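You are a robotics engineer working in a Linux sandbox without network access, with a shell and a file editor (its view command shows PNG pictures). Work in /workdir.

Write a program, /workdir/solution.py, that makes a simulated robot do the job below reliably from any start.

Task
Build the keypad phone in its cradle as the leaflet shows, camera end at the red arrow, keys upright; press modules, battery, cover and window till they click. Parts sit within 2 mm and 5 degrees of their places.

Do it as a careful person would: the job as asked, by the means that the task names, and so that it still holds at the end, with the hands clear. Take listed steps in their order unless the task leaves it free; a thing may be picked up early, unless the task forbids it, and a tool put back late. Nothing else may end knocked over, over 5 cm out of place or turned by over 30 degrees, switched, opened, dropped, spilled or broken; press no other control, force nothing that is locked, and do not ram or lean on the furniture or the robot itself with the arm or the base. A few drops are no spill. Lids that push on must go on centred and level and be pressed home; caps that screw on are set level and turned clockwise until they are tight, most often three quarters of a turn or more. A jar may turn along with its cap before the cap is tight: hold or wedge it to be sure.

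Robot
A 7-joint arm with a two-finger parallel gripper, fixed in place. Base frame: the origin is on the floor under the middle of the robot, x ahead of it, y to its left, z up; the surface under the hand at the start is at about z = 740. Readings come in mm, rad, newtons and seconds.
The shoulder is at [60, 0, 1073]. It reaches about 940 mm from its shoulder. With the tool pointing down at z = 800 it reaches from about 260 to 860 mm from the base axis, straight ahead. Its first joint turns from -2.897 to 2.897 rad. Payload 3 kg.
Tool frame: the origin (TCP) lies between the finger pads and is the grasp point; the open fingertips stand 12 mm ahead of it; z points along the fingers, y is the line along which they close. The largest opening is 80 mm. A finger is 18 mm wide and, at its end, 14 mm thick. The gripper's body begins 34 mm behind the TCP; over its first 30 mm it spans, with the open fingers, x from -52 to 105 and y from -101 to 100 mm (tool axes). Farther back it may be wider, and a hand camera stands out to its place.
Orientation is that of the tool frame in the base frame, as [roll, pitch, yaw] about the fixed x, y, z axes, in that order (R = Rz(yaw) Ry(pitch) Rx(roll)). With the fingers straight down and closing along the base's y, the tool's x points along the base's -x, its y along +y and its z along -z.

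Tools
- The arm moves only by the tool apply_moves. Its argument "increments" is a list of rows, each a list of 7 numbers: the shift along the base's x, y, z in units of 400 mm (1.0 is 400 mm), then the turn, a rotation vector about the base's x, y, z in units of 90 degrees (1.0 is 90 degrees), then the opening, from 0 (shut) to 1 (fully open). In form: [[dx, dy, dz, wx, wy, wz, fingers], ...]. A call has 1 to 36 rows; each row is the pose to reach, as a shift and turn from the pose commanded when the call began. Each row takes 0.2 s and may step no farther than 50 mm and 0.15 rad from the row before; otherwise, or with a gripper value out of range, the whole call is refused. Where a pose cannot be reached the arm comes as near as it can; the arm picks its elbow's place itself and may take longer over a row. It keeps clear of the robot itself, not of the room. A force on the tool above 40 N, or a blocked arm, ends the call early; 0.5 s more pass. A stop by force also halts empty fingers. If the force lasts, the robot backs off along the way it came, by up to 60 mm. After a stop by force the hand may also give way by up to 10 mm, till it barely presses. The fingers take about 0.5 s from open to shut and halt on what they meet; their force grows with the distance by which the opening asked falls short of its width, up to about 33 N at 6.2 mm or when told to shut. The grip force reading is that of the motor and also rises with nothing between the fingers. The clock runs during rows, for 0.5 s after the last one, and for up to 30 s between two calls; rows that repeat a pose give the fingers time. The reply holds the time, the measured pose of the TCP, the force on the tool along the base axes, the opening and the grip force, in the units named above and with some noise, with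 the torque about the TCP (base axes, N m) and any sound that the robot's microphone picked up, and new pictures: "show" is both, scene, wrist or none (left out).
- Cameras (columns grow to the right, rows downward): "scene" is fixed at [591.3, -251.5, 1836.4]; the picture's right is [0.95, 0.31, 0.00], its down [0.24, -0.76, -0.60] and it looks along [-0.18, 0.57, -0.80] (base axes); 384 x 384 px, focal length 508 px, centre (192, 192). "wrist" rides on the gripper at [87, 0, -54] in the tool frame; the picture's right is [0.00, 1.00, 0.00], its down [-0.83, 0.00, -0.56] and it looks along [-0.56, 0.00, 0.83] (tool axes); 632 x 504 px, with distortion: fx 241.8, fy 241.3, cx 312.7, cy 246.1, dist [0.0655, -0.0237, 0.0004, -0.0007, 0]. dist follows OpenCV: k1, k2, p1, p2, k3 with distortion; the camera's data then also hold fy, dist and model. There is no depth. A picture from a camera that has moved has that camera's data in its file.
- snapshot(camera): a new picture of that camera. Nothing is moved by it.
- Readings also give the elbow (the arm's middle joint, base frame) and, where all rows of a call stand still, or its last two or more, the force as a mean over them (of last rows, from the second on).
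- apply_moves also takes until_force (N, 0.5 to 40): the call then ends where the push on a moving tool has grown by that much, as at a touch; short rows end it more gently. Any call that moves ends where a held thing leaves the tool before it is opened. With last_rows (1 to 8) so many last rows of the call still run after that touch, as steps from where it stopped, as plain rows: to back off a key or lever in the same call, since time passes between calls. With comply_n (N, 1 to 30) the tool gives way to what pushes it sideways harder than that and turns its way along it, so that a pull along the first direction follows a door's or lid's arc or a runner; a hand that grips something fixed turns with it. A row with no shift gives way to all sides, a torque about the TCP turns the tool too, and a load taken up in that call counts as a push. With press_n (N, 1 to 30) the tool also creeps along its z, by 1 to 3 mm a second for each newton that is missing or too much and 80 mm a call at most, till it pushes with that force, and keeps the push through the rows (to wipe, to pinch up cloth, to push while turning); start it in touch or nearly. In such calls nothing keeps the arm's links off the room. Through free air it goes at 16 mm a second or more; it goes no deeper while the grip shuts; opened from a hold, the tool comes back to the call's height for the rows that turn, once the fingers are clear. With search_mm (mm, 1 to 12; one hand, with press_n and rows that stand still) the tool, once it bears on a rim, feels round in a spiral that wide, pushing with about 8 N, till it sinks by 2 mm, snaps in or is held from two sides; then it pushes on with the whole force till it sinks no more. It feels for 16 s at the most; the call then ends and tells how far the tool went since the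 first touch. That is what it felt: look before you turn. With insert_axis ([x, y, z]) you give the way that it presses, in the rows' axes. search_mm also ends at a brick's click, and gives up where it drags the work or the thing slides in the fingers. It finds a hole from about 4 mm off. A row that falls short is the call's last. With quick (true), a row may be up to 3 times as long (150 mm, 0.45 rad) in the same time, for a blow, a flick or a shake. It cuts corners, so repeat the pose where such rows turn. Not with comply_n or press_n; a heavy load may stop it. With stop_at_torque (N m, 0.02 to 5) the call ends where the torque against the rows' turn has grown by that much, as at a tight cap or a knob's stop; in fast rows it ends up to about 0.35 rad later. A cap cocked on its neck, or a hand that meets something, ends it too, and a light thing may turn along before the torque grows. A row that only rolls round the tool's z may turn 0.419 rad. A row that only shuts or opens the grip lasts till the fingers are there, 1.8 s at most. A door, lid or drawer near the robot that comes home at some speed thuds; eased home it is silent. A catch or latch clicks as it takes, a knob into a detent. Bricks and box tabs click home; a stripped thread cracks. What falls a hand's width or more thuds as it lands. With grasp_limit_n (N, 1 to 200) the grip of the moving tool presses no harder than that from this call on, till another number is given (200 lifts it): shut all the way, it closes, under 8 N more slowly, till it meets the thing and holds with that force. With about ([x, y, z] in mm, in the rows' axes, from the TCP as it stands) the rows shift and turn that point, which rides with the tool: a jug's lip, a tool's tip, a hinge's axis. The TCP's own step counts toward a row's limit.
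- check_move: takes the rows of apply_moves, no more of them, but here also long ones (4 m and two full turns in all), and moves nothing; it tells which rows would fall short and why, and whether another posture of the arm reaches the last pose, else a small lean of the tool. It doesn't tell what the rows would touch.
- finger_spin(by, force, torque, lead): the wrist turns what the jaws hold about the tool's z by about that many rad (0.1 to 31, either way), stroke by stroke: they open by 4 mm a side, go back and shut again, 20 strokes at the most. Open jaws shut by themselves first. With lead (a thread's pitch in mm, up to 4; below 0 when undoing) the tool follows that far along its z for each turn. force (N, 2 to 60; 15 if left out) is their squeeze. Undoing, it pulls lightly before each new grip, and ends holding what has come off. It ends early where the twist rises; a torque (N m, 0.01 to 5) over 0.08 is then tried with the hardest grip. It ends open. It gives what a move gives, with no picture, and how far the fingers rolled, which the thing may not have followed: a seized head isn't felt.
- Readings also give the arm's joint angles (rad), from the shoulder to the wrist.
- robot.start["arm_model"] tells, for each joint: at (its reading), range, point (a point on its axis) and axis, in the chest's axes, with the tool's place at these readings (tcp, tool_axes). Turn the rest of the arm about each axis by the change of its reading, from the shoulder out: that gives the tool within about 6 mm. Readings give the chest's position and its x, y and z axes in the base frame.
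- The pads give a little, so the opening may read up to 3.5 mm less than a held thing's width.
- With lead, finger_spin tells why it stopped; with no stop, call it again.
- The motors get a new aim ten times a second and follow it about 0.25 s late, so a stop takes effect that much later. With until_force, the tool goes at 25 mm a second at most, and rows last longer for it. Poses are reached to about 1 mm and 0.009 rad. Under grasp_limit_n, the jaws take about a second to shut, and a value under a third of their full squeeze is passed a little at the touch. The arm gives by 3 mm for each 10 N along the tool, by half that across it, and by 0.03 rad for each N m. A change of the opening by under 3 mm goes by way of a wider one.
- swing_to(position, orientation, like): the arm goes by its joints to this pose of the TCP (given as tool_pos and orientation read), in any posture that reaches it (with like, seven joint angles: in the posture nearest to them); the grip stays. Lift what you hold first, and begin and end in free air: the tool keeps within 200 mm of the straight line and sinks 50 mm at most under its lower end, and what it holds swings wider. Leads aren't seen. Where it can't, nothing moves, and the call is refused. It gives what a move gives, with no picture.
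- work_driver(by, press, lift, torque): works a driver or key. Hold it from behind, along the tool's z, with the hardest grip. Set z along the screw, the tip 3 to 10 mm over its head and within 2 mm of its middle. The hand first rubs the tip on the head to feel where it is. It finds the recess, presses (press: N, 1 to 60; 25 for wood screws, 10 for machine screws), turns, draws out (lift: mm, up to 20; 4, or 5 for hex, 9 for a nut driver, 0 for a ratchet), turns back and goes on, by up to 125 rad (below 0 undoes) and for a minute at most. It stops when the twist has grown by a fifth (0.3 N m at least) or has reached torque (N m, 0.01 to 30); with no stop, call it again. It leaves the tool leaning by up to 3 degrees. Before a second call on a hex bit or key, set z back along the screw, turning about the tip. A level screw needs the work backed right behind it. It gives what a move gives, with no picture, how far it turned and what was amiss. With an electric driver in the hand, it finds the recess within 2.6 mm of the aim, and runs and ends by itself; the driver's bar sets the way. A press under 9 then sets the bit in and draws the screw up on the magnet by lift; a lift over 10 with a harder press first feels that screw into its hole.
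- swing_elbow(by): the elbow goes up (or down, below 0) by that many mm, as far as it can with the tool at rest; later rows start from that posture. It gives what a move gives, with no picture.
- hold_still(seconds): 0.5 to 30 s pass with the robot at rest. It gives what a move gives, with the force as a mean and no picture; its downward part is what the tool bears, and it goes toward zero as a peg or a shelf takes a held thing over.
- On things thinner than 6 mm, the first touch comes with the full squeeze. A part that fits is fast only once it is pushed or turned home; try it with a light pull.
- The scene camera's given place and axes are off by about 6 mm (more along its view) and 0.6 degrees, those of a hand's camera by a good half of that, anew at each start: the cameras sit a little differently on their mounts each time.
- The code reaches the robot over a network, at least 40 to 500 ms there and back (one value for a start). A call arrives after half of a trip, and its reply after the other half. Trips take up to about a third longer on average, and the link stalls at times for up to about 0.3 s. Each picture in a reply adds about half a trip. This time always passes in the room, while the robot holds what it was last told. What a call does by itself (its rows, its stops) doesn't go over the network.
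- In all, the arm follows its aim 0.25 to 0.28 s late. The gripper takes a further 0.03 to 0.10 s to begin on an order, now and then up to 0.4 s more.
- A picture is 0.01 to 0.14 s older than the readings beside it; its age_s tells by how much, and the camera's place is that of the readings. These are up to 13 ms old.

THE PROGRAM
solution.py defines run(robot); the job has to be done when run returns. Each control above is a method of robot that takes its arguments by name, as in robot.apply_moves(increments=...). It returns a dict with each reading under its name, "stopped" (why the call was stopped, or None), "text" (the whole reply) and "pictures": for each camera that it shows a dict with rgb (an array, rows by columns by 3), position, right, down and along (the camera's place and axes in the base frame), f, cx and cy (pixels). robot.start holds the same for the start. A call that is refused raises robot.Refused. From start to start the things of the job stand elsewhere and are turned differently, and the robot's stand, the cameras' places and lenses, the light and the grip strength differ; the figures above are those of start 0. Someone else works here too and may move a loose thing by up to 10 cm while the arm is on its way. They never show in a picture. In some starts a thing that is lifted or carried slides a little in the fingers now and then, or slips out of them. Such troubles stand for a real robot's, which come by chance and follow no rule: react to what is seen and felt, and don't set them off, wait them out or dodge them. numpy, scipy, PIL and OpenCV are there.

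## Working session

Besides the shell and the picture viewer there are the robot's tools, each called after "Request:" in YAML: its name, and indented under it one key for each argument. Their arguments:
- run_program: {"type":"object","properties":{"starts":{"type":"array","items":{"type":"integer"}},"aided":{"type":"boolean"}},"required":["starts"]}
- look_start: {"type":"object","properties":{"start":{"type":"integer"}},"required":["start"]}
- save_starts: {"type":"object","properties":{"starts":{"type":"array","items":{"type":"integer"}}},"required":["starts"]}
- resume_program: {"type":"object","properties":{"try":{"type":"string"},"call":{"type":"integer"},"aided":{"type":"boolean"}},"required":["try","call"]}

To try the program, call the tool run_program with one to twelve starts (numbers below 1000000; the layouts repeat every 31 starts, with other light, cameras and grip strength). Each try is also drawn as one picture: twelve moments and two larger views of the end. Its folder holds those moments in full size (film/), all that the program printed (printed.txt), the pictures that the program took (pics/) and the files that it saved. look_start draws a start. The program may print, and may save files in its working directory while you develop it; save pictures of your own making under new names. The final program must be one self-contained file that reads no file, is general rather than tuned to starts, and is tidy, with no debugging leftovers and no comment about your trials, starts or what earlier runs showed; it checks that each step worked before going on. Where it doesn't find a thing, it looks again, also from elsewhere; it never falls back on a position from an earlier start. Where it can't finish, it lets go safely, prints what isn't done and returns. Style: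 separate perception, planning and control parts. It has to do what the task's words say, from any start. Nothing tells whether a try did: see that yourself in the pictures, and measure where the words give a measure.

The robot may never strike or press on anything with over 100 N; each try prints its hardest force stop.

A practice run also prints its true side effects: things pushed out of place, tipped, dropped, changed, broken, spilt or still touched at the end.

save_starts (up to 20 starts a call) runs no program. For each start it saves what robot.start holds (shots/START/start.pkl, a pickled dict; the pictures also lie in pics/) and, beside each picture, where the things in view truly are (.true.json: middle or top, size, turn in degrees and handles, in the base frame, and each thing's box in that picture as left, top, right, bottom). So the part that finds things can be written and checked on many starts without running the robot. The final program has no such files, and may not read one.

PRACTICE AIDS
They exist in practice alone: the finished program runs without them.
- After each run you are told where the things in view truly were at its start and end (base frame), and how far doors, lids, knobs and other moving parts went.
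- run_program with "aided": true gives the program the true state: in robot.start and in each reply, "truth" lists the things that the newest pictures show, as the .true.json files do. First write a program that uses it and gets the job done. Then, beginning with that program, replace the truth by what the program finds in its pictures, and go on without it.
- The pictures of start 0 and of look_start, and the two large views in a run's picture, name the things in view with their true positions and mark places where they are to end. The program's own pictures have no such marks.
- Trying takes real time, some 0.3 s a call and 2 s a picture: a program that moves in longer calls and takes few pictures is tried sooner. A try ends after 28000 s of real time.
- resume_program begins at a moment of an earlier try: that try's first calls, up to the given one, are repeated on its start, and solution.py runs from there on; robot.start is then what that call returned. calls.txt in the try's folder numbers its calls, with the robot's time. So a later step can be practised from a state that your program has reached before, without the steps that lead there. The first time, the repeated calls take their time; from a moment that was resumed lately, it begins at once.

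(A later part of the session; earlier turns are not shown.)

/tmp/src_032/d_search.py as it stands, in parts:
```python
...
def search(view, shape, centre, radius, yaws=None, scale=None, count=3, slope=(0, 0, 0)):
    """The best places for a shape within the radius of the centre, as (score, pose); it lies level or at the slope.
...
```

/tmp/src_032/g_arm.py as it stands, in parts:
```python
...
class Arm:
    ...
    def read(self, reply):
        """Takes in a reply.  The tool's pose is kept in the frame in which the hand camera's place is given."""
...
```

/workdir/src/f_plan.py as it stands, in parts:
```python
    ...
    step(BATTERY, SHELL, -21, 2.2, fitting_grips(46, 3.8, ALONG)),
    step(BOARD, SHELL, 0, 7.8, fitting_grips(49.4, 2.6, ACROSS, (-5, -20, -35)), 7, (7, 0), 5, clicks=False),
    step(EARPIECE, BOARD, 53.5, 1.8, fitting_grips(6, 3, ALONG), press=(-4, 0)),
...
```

```bash
cd /workdir && python - <<'E'
import glob,re,collections
for f in sorted(glob.glob('runs/0[0-3]*/log.txt')):
    L=open(f).read().split('\n'); name=None
    for i,l in enumerate(L):
        m=re.search(r'(recognise|examine) ([a-z ]+) \(',l)
        if m: name=m.group(2)
        if 'choose_grip' in l: g=l
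        if ' grasp ' in l and name and 'g' in dir() and re.search(r'lean0 room\S+ True',g):
            nxt=' '.join(L[i+1:i+5]).split('attempt')[0]
            if 'STRESS' in nxt: continue
            if 'bring FAILED' in nxt and name in('battery','main board','screen window','back shell') or 'grasp False' in l and name in ('earpiece','front cover','loudspeaker','vibration motor','charging port'):
                r=re.search(r'stopped in row (\d+): (.{20})',nxt); print(f.split('/')[1],name,re.sub(r'free.*','',l)[:110],r and r.groups(), L[i-1][:60] if 'False' in l else '')
E
```

```text
019_start1 main board 379/105 grasp True (417.5 558.2 759.9 y-45.4 t0.6) gap48.3 m0.74 [0.07 0.24 -0.15 | 1.1 -6.6 1.5] ('3', 'the held thing left ') 
019_start3 loudspeaker 116/33 grasp False (293.2 621.6 755.1 y-38.1 t3.8) gap4.0 None    #114 stopped in row 3: the held thing left the tool; the 
019_start3 earpiece 249/67 grasp False (607.0 331.9 755.8 y-58.4 t7.2) gap1.8 None 239/65 choose_grip at(0 0 3.0) yaw-0 lean0 room3.0 True
019_start3 main board 358/98 grasp True (487.9 558.1 759.9 y-45.0 t0.8) gap48.5 m0.83 [-0.31 0.20 -0.09 | 5.2 -3.0 2.1] ('3', 'the held thing left ') 
020_start12 screen window 372/99 grasp True (702.6 379.1 754.2 y-46.5 t0.0) gap43.0 m0.27 [-0.15 -0.44 -0.14 | -4.9 3.3 -0.3]  ('4', 'the held thing left ') 
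020_start12 screen window 382/103 grasp True (703.1 379.1 754.2 y-46.7 t0.0) gap43.1 m0.34 [-0.32 -0.63 0.73 | -3.0 -0.5 8.9]  ('11', 'the held thing left ') 
020_start13 earpiece 217/66 grasp False (698.9 241.9 745.1 y-37.1 t0.0) gap12.4 ('4', 'the force on the too') 216/65 choose_grip at(-0 -0 3.0) yaw180 lean0 room3.0 True
020_start13 earpiece 221/68 grasp False (686.5 223.0 745.1 y-30.2 t0.0) gap12.3 ('3', 'the force on the too') 220/68 reach_down False [-0.30 0.64 -5.72 | -5.6 -2.0 -3.0] 
020_start13 earpiece 225/70 grasp False (687.1 223.3 745.1 y-28.9 t0.0) gap12.2 ('3', 'the force on the too') 224/70 reach_down False [0.11 0.31 -5.73 | 1.6 -2.0 16.7] f0
020_start13 earpiece 229/72 grasp False (686.8 223.7 745.1 y-29.4 t0.0) gap11.9 ('2', 'the force on the too') 228/72 reach_down False [-0.27 0.06 -5.72 | 1.6 3.0 5.0] f1.
020_start13 earpiece 233/74 grasp False (686.8 223.5 745.1 y-29.5 t0.0) gap12.1 ('3', 'the force on the too') 232/74 reach_down False [1.47 0.59 -5.67 | -3.6 -0.0 3.1] f0
020_start13 earpiece 237/76 grasp False (686.8 223.3 745.1 y-29.6 t0.0) gap11.3 None 236/76 reach_down False [-0.58 -0.22 -5.85 | 1.6 -2.0 4.0] f
020_start17 charging port 80/23 grasp False (79.2 569.6 754.1 y-44.5 t0.0) gap2.0 None 72/21 choose_grip at(0 -0 3.6) yaw-90 lean0 room3.0 True
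020_start17 battery 236/63 grasp True (153.6 538.6 754.1 y-44.3 t0.0) gap45.0 m0.75 [0.29 0.05 0.22 | 0.3 -0.8 -2.3]  ('11', 'the held thing left ') 
020_start17 screen window 427/111 grasp True (524.7 427.9 754.1 y-57.3 t0.0) gap43.1 m0.35 [-0.01 0.48 -0.21 | 2.3 0.5 -0.4]  ('6', 'the held thing left ') 
020_start20 battery 230/65 grasp True (310.4 436.3 753.7 y-41.2 t0.0) gap44.9 m0.61 [-0.01 -0.13 0.00 | -2.4 0.5 4.1]  ('10', 'the held thing left ') 
020_start20 screen window 424/115 grasp True (674.0 328.3 754.5 y-40.0 t0.1) gap43.0 m0.88 [-0.09 -0.69 -0.29 | 6.0 -0.8 1.0]  ('12', 'the held thing left ') 
021_start21 earpiece 208/58 grasp False (160.3 593.6 753.7 y-45.0 t0.0) gap11.7 None 207/57 choose_grip at(0 0 3.0) yaw-0 lean0 room3.0 True
021_start21 earpiece 215/61 grasp False (155.2 591.4 753.7 y-33.5 t0.0) gap2.0 None 209/59 choose_grip at(0 0 3.0) yaw-0 lean0 room3.0 True
021_start23 battery 159/45 grasp True (160.6 574.7 754.3 y-42.6 t0.0) gap44.9 m0.81 [-0.01 -0.15 0.14 | -3.9 -0.5 2.0]  ('9', 'the held thing left ') 
021_start27 back shell 19/11 grasp True (409.1 659.4 744.9 y-45.1 t0.0) gap55.1 m0.85 [-0.06 0.06 -0.61 | 0.4 1.7 0.9]  ('11', 'the held thing left ') 
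021_start27 vibration motor 280/73 grasp False (459.7 531.2 756.3 y-45.0 t0.0) gap3.7 None 274/71 choose_grip at(0 -0 3.0) yaw-90 lean0 room3.0 True
021_start27 vibration motor 287/76 grasp False (458.2 529.6 756.3 y-45.0 t0.0) gap4.1 None 281/74 choose_grip at(0 -0 3.0) yaw-90 lean0 room3.0 True
021_start27 vibration motor 368/91 grasp False (458.4 529.9 756.3 y-45.1 t0.0) gap1.9 None 361/89 choose_grip at(0 -0 3.0) yaw-90 lean0 room3.0 True
021_start27 vibration motor 375/94 grasp False (459.3 531.0 756.3 y-45.1 t0.0) gap3.9 None 369/92 choose_grip at(0 -0 3.0) yaw-90 lean0 room3.0 True
021_start27 vibration motor 457/109 grasp False (458.7 530.0 756.3 y-45.4 t0.0) gap2.0 None 449/107 choose_grip at(0 -0 3.0) yaw-90 lean0 room3.0 True
021_start27 vibration motor 542/124 grasp False (459.5 531.0 756.3 y-44.9 t0.0) gap2.0 None 533/122 choose_grip at(0 -0 3.0) yaw-90 lean0 room3.0 True
021_start28 back shell 19/11 grasp True (104.4 720.6 743.5 y-90.8 t3.2) gap55.1 m0.78 [-0.25 0.22 -0.31 | -1.6 -3.3 -10.5]  ('12', 'the held thing left ') 
021_start29 earpiece 257/72 grasp False (533.4 297.4 745.0 y-46.7 t0.0) gap11.9 None 256/71 choose_grip at(0 0 3.0) yaw-0 lean0 room3.0 True
021_start29 earpiece 259/74 grasp False (533.7 296.9 745.0 y-45.6 t0.0) gap12.0 None 258/73 choose_grip at(0 0 3.0) yaw-0 lean0 room3.0 True
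021_start30 back shell 40/14 grasp True (815.2 211.8 745.0 y90.8 t0.0) gap54.9 m0.78 [-0.17 0.36 -0.27 | 2.4 1.4 1.3]  ('26', 'the held thing left ') 
021_start30 front cover 339/99 grasp False (788.2 99.1 770.6 y-89.9 t0.0) gap2.9 None 333/97 choose_grip at(0 -0 4.0) yaw-90 lean0 room3.0 True
021_start30 front cover 347/102 grasp False (787.7 97.3 770.6 y-90.2 t0.0) gap2.1 None 340/100 choose_grip at(0 -0 4.0) yaw-90 lean0 room3.0 True
021_start30 front cover 355/105 grasp False (787.8 97.5 771.3 y-89.9 t1.1) gap3.9 None 348/103 choose_grip at(0 -0 4.0) yaw-90 lean0 room3.0 True
021_start30 front cover 366/108 grasp False (787.1 97.4 772.2 y-90.4 t0.1) gap2.2 None 356/106 choose_grip at(0 -0 4.0) yaw-90 lean0 room3.0 True
021_start30 front cover 373/111 grasp False (788.1 96.6 770.6 y-90.1 t0.0) gap4.1 None 367/109 choose_grip at(0 -0 4.0) yaw-90 lean0 room3.0 True
021_start30 front cover 381/114 grasp False (787.5 97.2 771.5 y-90.0 t1.0) gap4.2 None 374/112 choose_grip at(0 -0 4.0) yaw-90 lean0 room3.0 True
022_start46 charging port 68/24 grasp False (142.3 542.5 754.0 y-35.7 t0.0) gap3.3 None    #66 stopped in row 3: the held thing left the tool; the c
022_start50 loudspeaker 72/31 grasp False (263.5 653.5 754.7 y-54.0 t1.1) gap2.9 None 65/29 choose_grip at(0 0 3.6) yaw-0 lean0 room3.0 True
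023_start13 battery 149/50 grasp True (328.9 441.2 754.1 y-46.9 t0.0) gap45.3 m0.85 [-0.41 -0.30 -0.07 | -0.0 2.8 -3.3]  ('12', 'the held thing left ') 
023_start20 main board 336/58 grasp True (334.1 629.4 753.7 y-41.3 t0.0) gap48.3 m0.84 [0.08 0.73 0.46 | 0.6 0.0 -2.1]  ('7', 'the held thing left ') 
023_start22 battery 145/45 grasp True (353.0 471.1 753.8 y-45.3 t0.0) gap45.0 m0.87 [0.34 -0.14 0.31 | 0.0 0.1 -5.7]  ('7', 'the held thing left ') 
023_start22 battery 159/53 grasp True (352.5 473.3 753.8 y-44.9 t0.0) gap44.8 m0.93 [-0.03 -0.19 0.26 | 0.0 -0.5 1.2]  ('9', 'the held thing left ') 
023_start22 battery 190/64 grasp True (411.0 507.4 744.8 y46.0 t0.0) gap45.2 m0.59 [-0.09 0.34 -0.00 | 0.0 -3.4 -1.7]  ('10', 'the held thing left ') 
024_start6 battery 255/82 grasp True (435.0 579.5 744.9 y-136.1 t0.0) gap45.2 m0.97 [0.02 -0.02 -0.12 | 0.0 1.6 0.2]  ('15', 'the held thing left ') 
024_start6 main board 358/137 grasp True (448.1 632.4 744.9 y-47.7 t0.0) gap48.2 m0.85 [-0.02 0.64 0.43 | -5.5 -0.0 -0.7]  ('8', 'the held thing left ') 
025_start7 earpiece 478/209 grasp False (629.8 385.5 745.2 y-125.8 t0.0) gap9.7 None 477/209 reach_down False [0.27 0.10 -5.24 | -1.6 1.0 2.7] f0
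025_start7 earpiece 486/215 grasp False (629.8 385.5 745.2 y-125.7 t0.0) gap8.3 None 485/215 reach_down False [-0.72 -0.39 -5.35 | -1.6 -2.0 0.9]
026_start52 battery 165/47 grasp True (287.8 512.8 754.2 y-42.5 t0.0) gap45.1 m0.88 [0.04 -0.41 -0.10 | -0.0 0.4 -5.8]  ('10', 'the held thing left ') 
027_start10 loudspeaker 287/137 grasp False (345.5 536.0 745.2 y42.7 t0.0) gap3.9 None 283/136 reach_down True [-0.39 0.21 -0.72 | -1.6 2.0 -0.8] f
027_start10 loudspeaker 296/143 grasp False (346.0 535.4 745.2 y43.5 t0.0) gap21.1 None 295/143 reach_down False [-0.66 0.21 -1.20 | -3.6 -3.0 2.2] 
027_start10 loudspeaker 321/157 grasp False (353.6 543.3 745.2 y-134.9 t0.0) gap4.0 None 317/156 reach_down True [0.30 0.19 -0.93 | 1.6 3.0 2.3] f3.2
027_start10 loudspeaker 334/164 grasp False (353.9 542.6 745.2 y-134.2 t0.0) gap4.2 None 330/163 reach_down True [-0.01 0.35 -0.93 | -0.6 -0.0 5.4] f
028_start17 charging port 138/45 grasp False (242.3 511.0 740.1 y-47.2 t0.0) gap2.0 None 128/43 choose_grip at(0 -0 3.6) yaw-90 lean0 room3.0 True w2
028_start17 charging port 151/52 grasp False (239.5 515.7 740.1 y-47.4 t0.0) gap1.8 None 143/50 choose_grip at(0 -0 3.6) yaw-90 lean0 room3.0 True w2
031_start73 main board 11/9 grasp True (445.0 689.6 744.9 y-44.7 t0.0) gap48.6 m0.80 [-0.18 -0.57 -0.48 | -1.2 0.0 1.1]  ('8', 'the held thing left ') 
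032_start7 back shell 19/11 grasp True (415.5 622.1 745.2 y123.4 t0.0) gap54.9 m0.95 [0.16 0.01 0.30 | 1.2 -0.0 -0.5]  ('30', 'the held thing left ') 
```

```bash
cd /workdir && sed -i 's/fitting_grips(49.4, 2.6, ACROSS, (-5, -20, -35))/fitting_grips(49.4, 2, ACROSS, (-5, -20, -35))/' src/f_plan.py && cat src/a_geometry.py src/c_perception.py
```

```text
"""Assembles the keypad phone in its cradle, in the order of the leaflet.

Parts: geometry helpers, shape models, perception, planning, control, and the job itself.
Lengths are in mm, angles in rad; poses are 4 x 4 matrices in the base frame.
"""
from collections import Counter, defaultdict, namedtuple
from copy import copy
from functools import lru_cache
from itertools import product

import cv2
import numpy as np
from scipy.spatial.transform import Rotation

# ======================================================================================
# Geometry
# ======================================================================================

UP = np.array([0.0, 0.0, 1.0])
deg = np.radians


def frame(position=(0, 0, 0), turn=(0, 0, 0)):
    """The pose with this position and this rotation (a vector or a matrix)."""
    turn = np.asarray(turn, float)
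    pose = np.eye(4)
    pose[:3, :3] = turn if turn.ndim == 2 else cv2.Rodrigues(turn)[0]
    pose[:3, 3] = position
    return pose


def level(position, yaw):
    return frame(position, (0, 0, yaw))


def downward(position, yaw, lean=0.0):
    """A tool pose with the fingers down and the tool's x at this yaw, then leaned about the closing axis."""
    return level(position, yaw) @ frame(turn=(np.pi, 0, 0)) @ frame(turn=(0, lean, 0))


def inverse(pose):
    return frame(-pose[:3, :3].T @ pose[:3, 3], pose[:3, :3].T)


def carry(pose, points):
    return np.asarray(points, float) @ pose[:3, :3].T + pose[:3, 3]


def unit(vectors):
    return vectors / np.maximum(np.linalg.norm(vectors, axis=-1, keepdims=True), 1e-9)


def carry_all(poses, points):
    return points @ poses[:, :3, :3].transpose(0, 2, 1) + poses[:, None, :3, 3]


def shifted(pose, by):
    return frame(pose[:3, 3] + by, pose[:3, :3])


def raised(pose, by):
    return shifted(pose, by * UP)


def turn_of(matrix):
    return Rotation.from_matrix(matrix[:3, :3]).as_rotvec()


def offset(pose, reference):
    """Shift and turn of a pose from a reference, in the reference's axes."""
    relative = inverse(reference) @ pose
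    return np.r_[relative[:3, 3], turn_of(relative)]


def yaw_of(pose):
    return np.arctan2(pose[1, 0], pose[0, 0])


def flattened(pose, height):
    return level((*pose[:2, 3], height), yaw_of(pose))


def squared_up(pose, pivot):
    """The pose, turned about a point of its own so that the most nearly upright of its axes is upright."""
    axis = np.abs(pose[2, :3]).argmax()
    turn = Rotation.align_vectors([UP], [pose[:3, axis] * np.sign(pose[2, axis])])[0].as_matrix()
    return frame(carry(pose, pivot), turn @ pose[:3, :3]) @ frame(-pivot)


def apart(pose, other):
    """The distance between two poses, seen from above."""
    return np.hypot(*(pose - other)[:2, 3])


def tilt_of(pose):
    return np.arccos(np.clip(pose[2, 2], -1, 1))


def wrap(angle):
    return (angle + np.pi) % (2 * np.pi) - np.pi


def heading(angle):
    return np.array([np.cos(angle), np.sin(angle), 0.0])


def bearing(point):
    return np.arctan2(point[1], point[0])


def interpolate(waypoints, step, turn):
    """Poses along the straight lines between the waypoints, at most `step` and `turn` apart, without the first."""
    poses = []
    for here, there in zip(waypoints, waypoints[1:]):
        shift, spin = there[:3, 3] - here[:3, 3], turn_of(there[:3, :3] @ here[:3, :3].T)
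        count = max(1, int(np.ceil(max(np.linalg.norm(shift) / step, np.linalg.norm(spin) / turn))))
        poses += [frame(here[:3, 3] + shift * k, frame(turn=spin * k)[:3, :3] @ here[:3, :3])
                  for k in np.arange(1, count + 1) / count]
    return poses


Box = namedtuple("Box", "pose low high")


def box_corners(box):
    return carry(box.pose, [[x, y, z] for x in (box.low[0], box.high[0])
                            for y in (box.low[1], box.high[1]) for z in (box.low[2], box.high[2])])


def hidden_by(box, eye, points):
    """Which of the points the box hides from the eye."""
    back = inverse(box.pose)
    start = carry(back, eye)
    ray = carry(back, points) - start
    ray = np.where(np.abs(ray) < 1e-9, 1e-9, ray)
    a, b = (np.asarray(box.low) - start) / ray, (np.asarray(box.high) - start) / ray
    enter, leave = np.minimum(a, b).max(-1), np.maximum(a, b).min(-1)
    return (enter < leave) & (enter < 0.998) & (leave > 0)


# ======================================================================================
# Perception
# ======================================================================================

# Where the hand camera is said to sit in the tool frame; its true seat is calibrated at each start.
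CAMERA_SEAT = frame((86.6, 0, -53.65), [[0, -0.82688, -0.56238], [1, 0, 0], [0, -0.56238, 0.82688]])
TIP = 12.0                  # the fingertips stand this far ahead of the TCP
FINGER_WIDTH, FINGER_THICKNESS = 18.0, 14.0


def finger_boxes(tool, gap, margin=0.0):
    """The two fingertips and the shanks behind them."""
    boxes = []
    for side in (0, np.pi):
        pose = tool @ level((0, 0, 0), side)
        half, inner = FINGER_WIDTH / 2 + margin, gap / 2
        boxes.append(Box(pose, (-half, inner - margin, -7), (half, inner + FINGER_THICKNESS + margin, TIP + margin)))
        boxes.append(Box(pose, (-half - 2, inner + 5, -22), (half + 2, inner + 25, -5)))
        boxes.append(Box(pose, (-half - 3, inner + 12, -40), (half + 3, inner + 29, -22)))
    return boxes


class Mount:
    """How the hand camera sits off its given place, and the colour of the light."""

    def __init__(self):
        self.error = np.eye(4)
        self.tint = np.ones(3)


class View:
    """A picture of the hand camera with all that is needed to project into it."""

    def __init__(self, picture, gap, mount):
        self.rgb, self.gap, self.mount = picture["rgb"], gap, mount
        self.fine = self.rgb.astype(np.uint16) * 256
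        self.white = float(np.percentile(self.rgb[:320:4, ::4, 1], 75))
        axes = np.column_stack([picture[k] for k in ("right", "down", "along")])
        self.given = frame(picture["position"], Rotation.from_matrix(axes).as_matrix())
        self.tool = self.given @ inverse(CAMERA_SEAT)
        self.focal = np.array([picture["f"], picture.get("fy", picture["f"])])
        self.centre = np.array([picture["cx"], picture["cy"]])
        self.distortion = picture.get("dist", np.zeros(5))
        self.blockers = finger_boxes(self.tool, gap, 0.7) + [Box(self.tool, (-55, -105, -64), (45, 105, -35))]

    @property
    def camera(self):
        return self.given @ self.mount.error

    def project(self, points):
        p = carry(inverse(self.camera), points)
        depth = np.maximum(p[..., 2], 1e-3)
        x, y = np.clip(p[..., 0] / depth, -1.6, 1.6), np.clip(p[..., 1] / depth, -1.3, 1.3)
        k1, k2, p1, p2, k3 = self.distortion
        r2 = x * x + y * y
        k = 1 + r2 * (k1 + r2 * (k2 + r2 * k3))
        bent = np.stack([x * k + 2 * p1 * x * y + p2 * (r2 + 2 * x * x),
                         y * k + p1 * (r2 + 2 * y * y) + 2 * p2 * x * y], -1)
        return bent * self.focal + self.centre

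    def sees(self, points, blockers=()):
        pixels = self.project(points)
        rows, columns = self.rgb.shape[:2]
        seen = ((pixels > 3) & (pixels < (columns - 4, rows - 45))).all(-1)
        eye = self.camera[:3, 3]
        for box in [*self.blockers, *blockers]:
            seen &= ~hidden_by(box, eye, points)
        return seen

    def faces(self, pose):
        """Whether the camera looks onto the upper side of something at this pose, and not just along it."""
        ray = self.camera[:3, 3] - pose[:3, 3]
        return ray @ pose[:3, 2] > 0.3 * np.linalg.norm(ray)

    def sample(self, pixels, blur=0.0):
        """White-balanced colours at these pixels (an array of rows by columns by 2)."""
        pixels = pixels.astype(np.float32)
        image = cv2.GaussianBlur(self.fine, (0, 0), min(blur, 6)) if blur > 0.4 else self.fine
        colours = cv2.remap(image, pixels[..., 0], pixels[..., 1], cv2.INTER_CUBIC, borderMode=cv2.BORDER_REPLICATE)
        return colours / (256 * self.mount.tint).astype(np.float32)


# A thing whose pose is being fitted.  prior and spread: where it is expected, and how surely
# (shifts and turns in its own axes).
class Body:
    def __init__(self, shape, pose, spread, prior=None):
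        self.shape, self.pose = shape, pose
        self.prior = pose if prior is None else prior
        self.spread = np.array(spread, float)
        self.match = self.rating = 0.0


FLAT = (10, 10, 0.002, 2e-5, 2e-5, 0.3)
LYING = (10, 10, 6, 0.02, 0.02, 0.3)
LOOSE = (10, 10, 6, 0.15, 0.15, 0.3)
STEADY = (3, 3, 0.5, 0.03, 0.03, 0.1)
Edges = namedtuple("Edges", "index points across target weight expected response")


def find_edges(view, body, reach, blockers=()):
    """Looks up to `reach` pixels to either side of each of the body's visible edge points."""
    shape, pose = body.shape, body.pose
    eye = carry(inverse(pose), view.camera[:3, 3])
    wall_seen = np.sum((eye - shape.points) * shape.normals, 1) * shape.steps > 0
    foot = shape.points - np.abs(shape.steps)[:, None] * UP - 0.2 * (shape.steps < 0)[:, None] * shape.normals
    tangent = np.cross(UP, shape.normals)
    top_px = view.project(carry(pose, shape.points))
    along = view.project(carry(pose, shape.points + 0.1 * tangent)) - top_px
    along /= np.maximum(np.linalg.norm(along, axis=1), 1e-9)[:, None]
    across = np.c_[along[:, 1], -along[:, 0]]
    outward = view.project(carry(pose, shape.points + 0.1 * shape.normals)) - top_px
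    across *= np.sign(np.sum(across * outward, 1))[:, None]
    wall_px = np.abs(np.sum((view.project(carry(pose, foot)) - top_px) * across, 1))

    # A coloured wall ends at its foot; a grey one gives two edges, of use only where they coincide.
    by_hue = (np.abs(shape.contrasts.sum(1)) < 0.1) & shape.contrasts.any(1)
    points = np.where((wall_seen & by_hue)[:, None], foot, shape.points)
    slim = wall_seen & ~by_hue & (wall_px < 0.8)
    points = np.where(slim[:, None], (foot + shape.points) / 2, points)
    usable = (~wall_seen | by_hue | slim) & view.faces(pose)
    just_outside = points + 0.3 * (shape.steps > 0)[:, None] * shape.normals
    usable &= view.sees(carry(pose, just_outside), [*blockers, *(Box(pose, *block) for block in shape.blocks)])
    index = np.flatnonzero(usable)
    points, across, along = points[index], across[index], along[index]
    if not len(index):
        return Edges(index, points, across, np.zeros(0), np.zeros(0), 0, None)

    pixels = view.project(carry(pose, points))
    steps = np.arange(-reach - 1, reach + 1.01, 0.25)
    line = pixels[:, None] + steps[None, :, None] * across[:, None]
    profile = view.sample(np.concatenate([line - along[:, None], line, line + along[:, None]]))
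    profile = profile.reshape(3, len(index), -1, 3).mean(0)
    fall = (profile[:, :-6] - profile[:, 6:]) / (profile.mean((1, 2))[:, None, None] + 40)
    contrasts = shape.contrasts[index]
    response = np.where(contrasts.any(1)[:, None], np.einsum("nsc,nc->ns", fall, contrasts),
                        np.linalg.norm(fall, axis=2))
    middle, places = response[:, 1:-1], steps[4:-4]
    peaks = (middle >= response[:, :-2]) & (middle > response[:, 2:]) & (middle > 0.035)
    rating = np.where(peaks, middle * np.exp(-0.5 * (places / (0.6 * reach)) ** 2), 0)
    best, rows = rating.argmax(1), np.arange(len(index))
    before, peak, after = (response[rows, best + k] for k in range(3))
    place = places[best] + 0.125 * (before - after) / np.minimum(before - 2 * peak + after, -1e-9)
    weight = np.where(peaks[rows, best], np.minimum(peak / 0.2, 1) ** 2, 0)
    target = np.sum(pixels * across, 1) + np.where(weight > 0, place, 0)
    return Edges(index, points, across, target, weight, len(index), middle)


def edge_errors(view, body, edges):
    """Distances in pixels from the model's edges to those found, and how they change with each point's place."""
    world = carry(body.pose, edges.points)
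    moved = view.project(world[None] + 0.01 * np.vstack([np.zeros(3), np.eye(3)])[:, None])
    values = np.sum(moved * edges.across, 2)
    return values[0] - edges.target, (values[1:] - values[0]).T / 0.01, world


def vote(body, views, shift, turn, blockers=()):
    """Moves the body by up to `shift` (x, y, z) and `turn` to where most of its edges find a strong response."""
    lever = np.hypot(*body.shape.size[:2]) / 2
    limits = np.array([*shift, turn * lever])
    axes = [np.linspace(-limit, limit, 2 * int(min(np.ceil(limit / 0.5), 8)) + 1) for limit in limits]
    trials = np.stack(np.meshgrid(*axes), -1).reshape(-1, 4).astype(np.float32)
    score = np.zeros(len(trials))
    for view in views:
        reach = np.ceil(np.linalg.norm(limits) * view.focal[0] / np.linalg.norm(view.camera[:3, 3] - body.pose[:3, 3]))
        edges = find_edges(view, body, reach + 1, blockers)
        if edges.expected:
            _, slope, world = edge_errors(view, body, edges)
            swing = np.cross(world - body.pose[:3, 3], slope) @ body.pose[:3, 2] / lever
            middle = edges.response.shape[1] // 2
            strength = np.sqrt(np.clip(edges.response, 0, 0.5))
            for rates, profile in zip(np.c_[slope @ body.pose[:3, :3], swing], strength):
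                score += profile[np.clip(4 * trials @ rates + middle + 0.5, 0, 2 * middle).astype(int)]
    best = trials[np.argmax(score - 1e-3 * np.linalg.norm(trials, axis=1))]
    body.pose = body.pose @ level(best[:3], best[3] / lever)
    return body


def fit(bodies, views, reaches=(5, 3, 2, 1.5), blockers=(), calibrate=False):
    """Moves the bodies (and, to calibrate, the camera on its mount) till their edges lie on those in the views."""
    mount, size = views[0].mount, 6 * len(bodies) + 6
    mount_spread = np.array([6, 6, 10, 0.012, 0.012, 0.012]) if calibrate else np.full(6, 1e-9)
    for reach in reaches:
        found = [(i, view, find_edges(view, body, reach, blockers)) for i, body in enumerate(bodies) for view in views]
        found = [item for item in found if item[2].expected]
        for _ in range(3):
            normal, gradient = np.zeros((size, size)), np.zeros(size)
            for i, view, edges in found:
                body, camera = bodies[i], view.camera
                error, slope, world = edge_errors(view, body, edges)
                jacobian = np.hstack([
                    slope @ body.pose[:3, :3], np.cross(world - body.pose[:3, 3], slope) @ body.pose[:3, :3],
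                    -slope @ camera[:3, :3], -np.cross(world - camera[:3, 3], slope) @ camera[:3, :3]])
                weight = edges.weight / (1 + (error / (0.25 * reach)) ** 2) / 0.7 ** 2
                slots = np.r_[6 * i:6 * i + 6, size - 6:size]
                normal[np.ix_(slots, slots)] += jacobian.T @ (weight[:, None] * jacobian)
                gradient[slots] += jacobian.T @ (weight * error)
            spread = np.concatenate([body.spread for body in bodies] + [mount_spread])
            drift = np.concatenate([offset(body.pose, body.prior) for body in bodies]
                                   + [offset(mount.error, np.eye(4)) * calibrate])
            step = -np.linalg.solve(normal + np.diag(spread ** -2.0), gradient + drift / spread ** 2)
            for i, body in enumerate(bodies):
                body.pose = body.pose @ frame(step[6 * i:6 * i + 3], step[6 * i + 3:6 * i + 6])
            if calibrate:
                mount.error = mount.error @ frame(step[-6:-3], step[-3:])
    for i, body in enumerate(bodies):
        mine = [(view, edges) for k, view, edges in found if k == i]
        hits = sum(np.sum((np.abs(edge_errors(view, body, edges)[0]) < 0.7) & (edges.weight > 0))
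                   for view, edges in mine)
        body.match = hits / max(sum(edges.expected for _, edges in mine), 0.15 * len(body.shape.points))
    return bodies
```

```bash
cd /workdir && cat src/d_search.py; cat src/*.py > /tmp/clean.py; python - <<'E'
import ast,re,collections
src=open('/tmp/clean.py').read(); t=ast.parse(src)
words=collections.Counter(re.findall(r'[A-Za-z_][A-Za-z_0-9]*',re.sub(r'#.*','',src)))
names=set()
for n in ast.walk(t):
    if isinstance(n,(ast.FunctionDef,ast.ClassDef)): names.add(n.name)
    if isinstance(n,ast.Name) and isinstance(n.ctx,ast.Store): names.add(n.id)
    if isinstance(n,ast.Attribute) and isinstance(n.ctx,ast.Store): names.add(n.attr)
    if isinstance(n,ast.alias): names.add((n.asname or n.name).split('.')[0])
print('once:',[n for n in names if words[n]<2])
for f in ast.walk(t):
    if isinstance(f,ast.FunctionDef):
        st={n.id for n in ast.walk(f) if isinstance(n,ast.Name) and isinstance(n.ctx,ast.Store)}|{a.arg for a in f.args.args}
        ld={n.id for n in ast.walk(f) if isinstance(n,ast.Name) and isinstance(n.ctx,ast.Load)}
        if st-ld-{'_','self'}: print(f.name,st-ld-{'_','self'})
loads={n.attr for n in ast.walk(t) if isinstance(n,ast.Attribute) and isinstance(n.ctx,ast.Load)}
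print('attrs never read:',{n.attr for n in ast.walk(t) if isinstance(n,ast.Attribute) and isinstance(n.ctx,ast.Store)}-loads)
print([ (i+1,len(l)) for i,l in enumerate(src.split('\n')) if len(l)>130])
print(re.findall(r'.*\b(?:trial|truth|debug|pickle|open\(|print\().*',src))
E
```

```text
def grid_points(pose, half_width, half_length, scale):
    """A raster of points in the pose's xy plane, `scale` to the mm; columns run along x and rows along y."""
    x, y = (np.arange(-int(half * scale), int(half * scale) + 1) / scale for half in (half_width, half_length))
    return pose[:3, 3] + x[None, :, None] * pose[:3, 0] + y[:, None, None] * pose[:3, 1]


def tones(colours, dark):
    """Brightness and two hues, on a log scale so that the strength of the light only shifts the first."""
    r, g, b = np.moveaxis(np.log(np.maximum(colours, 0) + dark), -1, 0)
    return np.array([(r + g + b) / 3, 0.9 * (r - b), 1.2 * (g - (r + b) / 2)], np.float32)


def top_view(view, points, scale):
    """The tones that a view shows on a raster of points, and which of the points it sees."""
    distance = np.linalg.norm(points[len(points) // 2, points.shape[1] // 2] - view.camera[:3, 3])
    colours = view.sample(view.project(points), blur=0.6 * view.focal[0] / distance / scale)
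    seen = view.sees(points[::3, ::3]).repeat(3, 0).repeat(3, 1)[:len(points), :points.shape[1]]
    return tones(colours, 0.07 * view.white), seen


@lru_cache(maxsize=100)
def painting(shape, scale):
    """The shape's colours from above, and how much brightness and hue count at each point."""
    half = shape.size[:2] / 2 + max(3.5, 1.5 / scale)
    points = grid_points(np.eye(4), *(half + 1 / scale), 4 * scale)[..., :2]
    layers = np.zeros((*points.shape[:2], 5), np.float32)
    layers[..., :3], layers[..., 3] = shape.surround[0], shape.surround[1] * (np.abs(points) < half).all(-1)
    for face in shape.faces:
        beyond = np.abs(points - (face.x, face.y)) - (face.width / 2, face.length / 2) + face.radius
        inside = np.linalg.norm(np.maximum(beyond, 0), axis=-1) <= face.radius
        layers[inside] = (*face.colour, 1, 1) if face.colour else (0.9, 0.9, 0.9, 0.2, 0)
    for (x, y), letter in shape.legend:
        ink = np.zeros(layers.shape[:2], np.uint8)
        font = cv2.FONT_HERSHEY_SIMPLEX, scale
        width, height = cv2.getTextSize(letter, *font, 1)[0]
        corner = (np.array([x, y]) - points[0, 0]) * 4 * scale - (width / 2, height / 2)
        cv2.putText(ink, letter, corner.round().astype(int).tolist(), *font, 1, round(3 * scale), bottomLeftOrigin=True)
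        layers[ink > 0, :3] = BLACK
    return cv2.GaussianBlur(layers, (0, 0), 3)


def template(shape, yaw, scale):
    """The painting turned by yaw: its tones, and the weights of brightness and hue."""
    layers, turn = painting(shape, scale), level((0, 0, 0), yaw)[:2, :2]
    middle = (np.array(layers.shape[1::-1]) - 1) / 2
    half = (np.abs(turn) @ middle / 4).astype(int)
    layers = cv2.warpAffine(layers, np.c_[turn / 4, half - turn @ middle / 4], tuple((2 * half + 1).tolist()))
    look, light, hue = tones(layers[..., :3], 0.1), layers[..., 3].copy(), layers[..., 4].copy()
    look[0] -= np.average(look[0], weights=light)
    return look, light, hue


def slide(image, kernel):
    sums = cv2.matchTemplate(image, kernel, cv2.TM_CCORR)
    return np.pad(sums, [(n // 2, n // 2) for n in kernel.shape])


def search(view, shape, centre, radius, yaws=None, scale=None, count=3, slope=(0, 0, 0)):
    """The best places for a shape within the radius of the centre, as (score, pose); it lies level or at the slope.

    The score is 1 for a perfect likeness and 0 where bare ground explains the picture as well."""
    scale = scale or shape.scale
    if yaws is None:
        steps = int(np.clip(max(shape.size) * scale, 16, 48)) // 4 * 4
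        yaws = np.arange(steps // shape.symmetry) * 2 * np.pi / steps
    plane = frame(centre + shape.face_z * UP, slope)
    ray = plane[:3, 3] - view.camera[:3, 3]
    margin = np.hypot(*shape.size[:2]) / 2 + 5 / scale + 5
    reach = radius * np.linalg.norm(ray) / max(-ray @ plane[:3, 2], 0.4 * np.linalg.norm(ray)) + margin
    points = grid_points(plane, reach, reach, scale)
    points -= (points[..., 2:] - plane[2, 3]) * ray / ray[2]
    (bright, *hues), seen = top_view(view, points, scale)
    if not seen.any():
        return []
    bright = np.where(seen, bright - np.median(bright[seen]), np.float32(0))
    vivid = sum(hue * hue for hue in hues)
    best, turned = np.zeros(seen.shape, np.float32), np.zeros(seen.shape)
    for yaw in yaws:
        look, light, inside = template(shape, yaw, scale)
        ring = np.clip(light - inside, 0, 0.2)
        ground = [slide(hue, ring) / ring.sum() for hue in hues]
        energy = (slide(bright * bright, light) - slide(bright, light) ** 2 / light.sum() + np.sum(light * look[0] ** 2)
                  + slide(vivid, inside + ring) - ring.sum() * sum(g * g for g in ground) + np.sum(inside * look[1:] ** 2))
        shared = slide(bright, light * look[0]) + sum(slide(hue, inside * own) for hue, own in zip(hues, look[1:]))
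        explained = sum(g * (slide(hue, inside) + np.sum(inside * own) - g * inside.sum())
                        for g, hue, own in zip(ground, hues, look[1:]))
        score = 1 - (energy - 2 * shared) / (energy - 2 * np.maximum(explained, 0))
        turned[score > best] = yaw
        best = np.maximum(best, score)
    best[~seen | (np.linalg.norm(points[..., :2] - centre[:2], axis=-1) > radius)] = 0
    if not best.any():
        return []
    cells = np.argwhere((best > 0.5 * best.max()) & (best == cv2.dilate(best, np.ones((7, 7)))))
    cells = sorted(map(tuple, cells), key=lambda cell: -best[cell])[:count]
    return [(float(best[cell]), frame(points[cell], slope) @ level(-shape.face_z * UP, turned[cell])) for cell in cells]


def search_anywhere(view, shape, *where, **how):
    """Like search, for light and for dark ground."""
    found = search(view, shape, *where, **how) + search(view, on_dark(shape), *where, **how)
    return sorted(found, key=lambda guess: -guess[0])


def right_way_round(views, shape, pose):
    """How well the views agree with what tells the shape's two ends apart, from -1 to 1."""
    look, _, weight = template(shape, 0.0, shape.scale)
    model = (look - look[:, ::-1, ::-1]) * weight * weight[::-1, ::-1]
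    half = (np.array(weight.shape[::-1]) // 2 + 0.5) / shape.scale
    points = grid_points(pose @ frame(shape.face_z * UP), *half, shape.scale)
    shared, size = 0.0, 1e-9
    for view in (view for view in views if view.faces(pose)):
        picture, seen = top_view(view, points, shape.scale)
        both = seen & seen[::-1, ::-1]
        shared += np.sum((picture - picture[:, ::-1, ::-1]) * model * both)
        size += np.sum(model ** 2 * both)
    return float(np.clip(shared / size, -1, 1))


def slid_pose(shape, held, before, after):
    """The pose in the tool frame of a held part, from how its upper face has moved since an earlier view."""
    solid = painting(shape, shape.scale)[..., 4] > 0.5
    face = (np.argwhere(solid)[:, ::-1] - np.array(solid.shape[::-1]) // 2) / (4 * shape.scale)
    face = np.c_[face, np.full(len(face), shape.face_z)]
    face = face[before.sees(carry(before.tool @ held, face))]
    face = face[np.random.default_rng(0).permutation(len(face))[:1000]]
    if len(face) < 20:
        return held
    lever, pivot = max(shape.size) / 2, frame((0, 0, TIP - 2))
    shifts = np.linspace(-7.5, 7.5, 51)
    poses = [held] + [pivot @ frame((along, 0, 0), (0, swing / lever, 0)) @ inverse(pivot) @ held
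                      for along, swing in product(shifts, shifts[1::2] if lever > 20 else [0])]
    pixels = before.project(carry_all(before.tool @ np.array(poses), face))
    change = (tones(after.sample(pixels, 0.6), 0.07 * after.white)
              - tones(before.sample(pixels[:1], 0.6), 0.07 * before.white))
    # The light falls differently once the hand has turned, so an even rise across the face doesn't count.
    change[0] -= change[0] @ np.linalg.pinv(face).T @ face.T
    change[1:] -= np.median(change[1:], axis=2, keepdims=True) / 2
    costs = np.minimum(np.linalg.norm(change, axis=0), 0.5).mean(1)
    return poses[costs.argmin()] if costs.min() < 0.88 * costs[0] else held


def candidates(view, shape, centre, radius, spread, count=5):
    """Places where the view may show the shape, each fitted to the edges there and rated from 0 to 1."""
    bodies = []
    for _, pose in search(view, shape, centre, radius, count=count):
        yaws = yaw_of(pose) + np.linspace(-1, 1, 5) * min(0.2, 3 / shape.scale / max(shape.size))
        for score, pose in search(view, shape, pose[:3, 3], 2 / shape.scale, yaws, 1.6 * shape.scale, count=1):
            body, = fit([Body(shape, pose, spread)], [view], (3, 2, 1.5))
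            body.rating = np.sqrt(score * body.match)
            bodies.append(body)
    return sorted(bodies, key=lambda body: -body.rating)


SLOPES = [deg(tilt) * heading(2 * np.pi * k / count) for tilt, count in ((28, 6), (52, 10)) for k in range(count)]


def guesses(view, shape, centre, radius):
    """Rough poses in which the view may show a part that has fallen: level, leaning or tumbled; as (score, pose)."""
    rises = [np.linalg.norm(slope) * shape.size[0] for slope in SLOPES]
    leaning = [(score * np.sqrt(pose[2, 2]), pose) for slope, rise in zip(SLOPES, rises) if rise < 45
               for score, pose in search(view, shape, centre + 0.3 * rise * UP, radius, count=1, slope=slope)]
    plain = [found for blank in blanks(shape) for found in search_anywhere(view, blank, centre, radius, count=1)]
    return search_anywhere(view, shape, centre, radius, count=2) + sorted(leaning, key=lambda guess: -guess[0])[:4] + plain


def grouped(found, shape):
    """The poses of the guesses in groups that lie at one place, the likeliest first."""
    groups = []
    for _, pose in sorted(found, key=lambda guess: -guess[0]):
        group = next((group for group in groups if apart(group[0], pose) < 6 + max(shape.size) / 4), None)
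        if group:
            group.append(pose)
        else:
            groups.append([pose])
    return groups


def blurred(view, near, by):
    """The white-balanced picture, blurred by so many mm at the distance of a point."""
    pixels = by * view.focal[0] / np.linalg.norm(view.camera[:3, 3] - near)
    return cv2.GaussianBlur(view.rgb / view.mount.tint.astype(np.float32), (0, 0), pixels)


def colours_at(picture, pixels):
    return cv2.remap(picture, pixels.astype(np.float32), None, cv2.INTER_LINEAR, borderMode=cv2.BORDER_REPLICATE)


def edginess(views, shape, near, width):
    """A function that rates many poses at once, by the contrast over `width` to either side of the shape's edges."""
    some = np.random.default_rng(0).permutation(len(shape.points))[:200]
    points, normals, contrasts = shape.points[some], shape.normals[some], shape.contrasts[some].astype(np.float32)
    pairs, signed = np.vstack([points - width * normals, points + width * normals]), contrasts.any(1)
    rays = [view.camera[:3, 3] - near for view in views]
    pictures = [blurred(view, near, 0.7 * width) for view in views]

    def rate(poses):
        total = 0
        for view, ray, picture in zip(views, rays, pictures):
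            inner, outer = np.split(colours_at(picture, view.project(carry_all(poses, pairs))), 2, 1)
            fall = (inner - outer) / ((inner + outer).mean(-1, keepdims=True) / 2 + 40)
            response = np.where(signed, np.sum(fall * contrasts, -1), np.linalg.norm(fall, axis=-1))
            total = total + (np.tanh(response / 0.3) @ np.where(signed, 1, 0.4)) * (poses[:, :3, 2] @ ray > 0)
        return total
    return rate


# A small part as a box about its middle.  plain: points on its faces, with their normals; mark: points on the mark
# that it has on top, then as many beside that; edges: points on its edges, with the summed normals of the faces there.
Skin = namedtuple("Skin", "plain normals mark edges corners")


@lru_cache(maxsize=10)
def skin_of(shape):
    half, mark = shape.size / 2, shape.faces[1]
    points = np.stack(np.meshgrid(*(np.linspace(-h, h, int(2.2 * np.sqrt(h)) + 3) for h in half)), -1).reshape(-1, 3)
    normals = np.sign(points) * (np.abs(points) > half - 1e-6)
    on_face, on_edge = (np.abs(normals).sum(1) == count for count in (1, 2))
    on_face &= (np.abs(points[:, :2]) > (mark.width / 2 + 0.7, mark.length / 2 + 0.7)).any(1) | (points[:, 2] < 0)
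    across = np.r_[np.array([-0.35, -0.12, 0.12, 0.35]) * mark.width, np.array([-1, -1, 1, 1]) * (half[0] / 2 + mark.width / 4)]
    marked = np.array([(x, y * mark.length, half[2]) for x in across for y in (-0.2, 0.2)])
    return Skin(points[on_face], normals[on_face], marked, points[on_edge], normals[on_edge])


def likeness(colours, model, normals):
    """How like the model's colour each of the colours is, if the light is even across each face of a box."""
    together = np.float32(normals @ normals.T > 0.5)
    gain = colours @ model / np.dot(model, model) @ (together / together.sum(0))
    shaded = np.clip(gain, 0.15, 2.2)[..., None] * model
    error = np.linalg.norm(colours - shaded, axis=-1) / (np.linalg.norm(shaded, axis=-1) + 0.3)
    return np.exp(-(error / 0.2) ** 2)


def markedness(colours, shape):
    """How clearly the colours on and beside the place of a small part's mark show that mark, from 0 to about 1."""
    body, mark = (tones(np.array(face.colour), 0.1) for face in shape.faces)
    on, beside = (part.mean(-1) for part in np.split(tones(colours, 0.02), 2, -1))
    share = (mark - body) @ (on - beside) / np.sum((mark - body) ** 2)
    gain = 4 if shape is EARPIECE else 1.8      # its black slot shows only faintly on a shaded face
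    return 1.15 * np.tanh(gain * np.maximum(share, 0))


def solidity(views, shape, near, width, relief):
    """A function that rates many poses of a tumbled small part at once, from 0 to 1: by its colours on the faces that
    each view would show, by the contrast over `width` to either side of its outline, and by whether it rests on something."""
    skin = skin_of(shape)
    unmarked = 0.4 if shape is CAMERA else 0.85     # many things look like plain steel
    pictures = [blurred(view, near, 0.3 * width) / view.white for view in views]

    def rate(poses):
        poses = poses @ frame(shape.size[2] / 2 * UP)
        alike, shown, marked, mark_shown, distinct = 0, 1e-9, 0.2 * unmarked, 0.2, 0
        for view, picture in zip(views, pictures):
            rays = unit(np.einsum("pi,pij->pj", view.camera[:3, 3] - poses[:, :3, 3], poses[:, :3, :3]))
            across = np.cross(1 - np.abs(skin.corners), rays[:, None])
            across = width * unit(across * np.sum(across * skin.corners, -1, keepdims=True))
            plain, mark, inner, outer = (colours_at(picture, view.project(carry_all(poses, points)))
                                         for points in (skin.plain, skin.mark, skin.edges - across, skin.edges + across))
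            weights, weight = np.maximum(rays @ skin.normals.T - 0.15, 0), np.maximum(rays[:, 2] - 0.15, 0)
            alike += np.mean(weights * likeness(plain, shape.faces[0].colour, skin.normals), 1)
            shown += weights.mean(1)
            marked += weight * markedness(mark, shape)
            mark_shown += weight
            contrast = np.linalg.norm(inner - outer, axis=-1) / ((inner + outer).mean(-1) / 2 + 0.2)
            distinct += np.average(np.tanh(contrast / 0.4), 1, np.sum(skin.corners * rays[:, None] > 0, -1) == 1)
        outline_points = carry_all(poses, skin.edges)
        gap = np.quantile(outline_points[..., 2] - relief.at(outline_points), 0.1, axis=1)
        return (alike / shown * np.sqrt(marked / mark_shown * distinct / len(views))
                * (0.7 + 0.3 * np.exp(-(gap / 4) ** 2)) * (poses[:, 2, 2] < 0.7))
    return rate


def climb(rate, pose, pivot, spread, rounds=6, brood=100):
    """(rating, pose) at the best that a swarm of poses finds, drawn each round like the best of the round before."""
    chance, centre = np.random.default_rng(0), carry(pose, pivot)
    mean, scatter = np.zeros(6), np.diag(np.square(spread))
    for _ in range(rounds):
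        steps = np.vstack([mean, chance.multivariate_normal(mean, scatter, brood - 1, method="cholesky")])
        poses = np.tile(pose, (brood, 1, 1))
        poses[:, :3, :3] = Rotation.from_rotvec(steps[:, 3:]).as_matrix() @ pose[:3, :3]
        poses[:, :3, 3] = centre + steps[:, :3] - poses[:, :3, :3] @ pivot
        ratings = rate(poses)
        best = steps[np.argsort(-ratings)[:brood // 8]]
        scatter = 0.2 * scatter + 0.8 * (best - mean).T @ (best - mean) / len(best)
        mean = best.mean(0)
    return ratings.max(), poses[ratings.argmax()]


def pinpoint(shape, poses, views):
    """The body that best explains the edges in views from several sides, starting from rough poses."""
    near, pivot, spread = poses[0][:3, 3], shape.face_z * UP, np.array([2, 2, 7, 0.2, 0.2, 0.1])
    rough, fine = (edginess(views, shape, near, width) for width in (2, 0.8))
    best = sorted((climb(rough, pose, pivot, spread) for pose in poses), key=lambda found: -found[0])[:6]
    starts = [climb(fine, pose, pivot, spread / 2.5)[1] for _, pose in best] + [pose for pose in poses if tilt_of(pose) < 0.01]
    bodies = [Body(shape, pose, (5, 5, 5, 0.3, 0.3, 0.3)) for pose in starts]
    return max((fit([body], views, (3, 2, 1.5, 1.5))[0] for body in bodies), key=lambda body: body.match)
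once: ['joints']
attrs never read: {'reply', 'joints'}
[(1265, 133), (1283, 131), (1371, 132)]
['    trials = np.stack(np.meshgrid(*axes), -1).reshape(-1, 4).astype(np.float32)', '    score = np.zeros(len(trials))', '                score += profile[np.clip(4 * trials @ rates + middle + 0.5, 0, 2 * middle).astype(int)]', '    best = trials[np.argmax(score - 1e-3 * np.linalg.norm(trials, axis=1))]', '    print("Not done: " + ", ".join(left) if left else "The phone is assembled.")']
```

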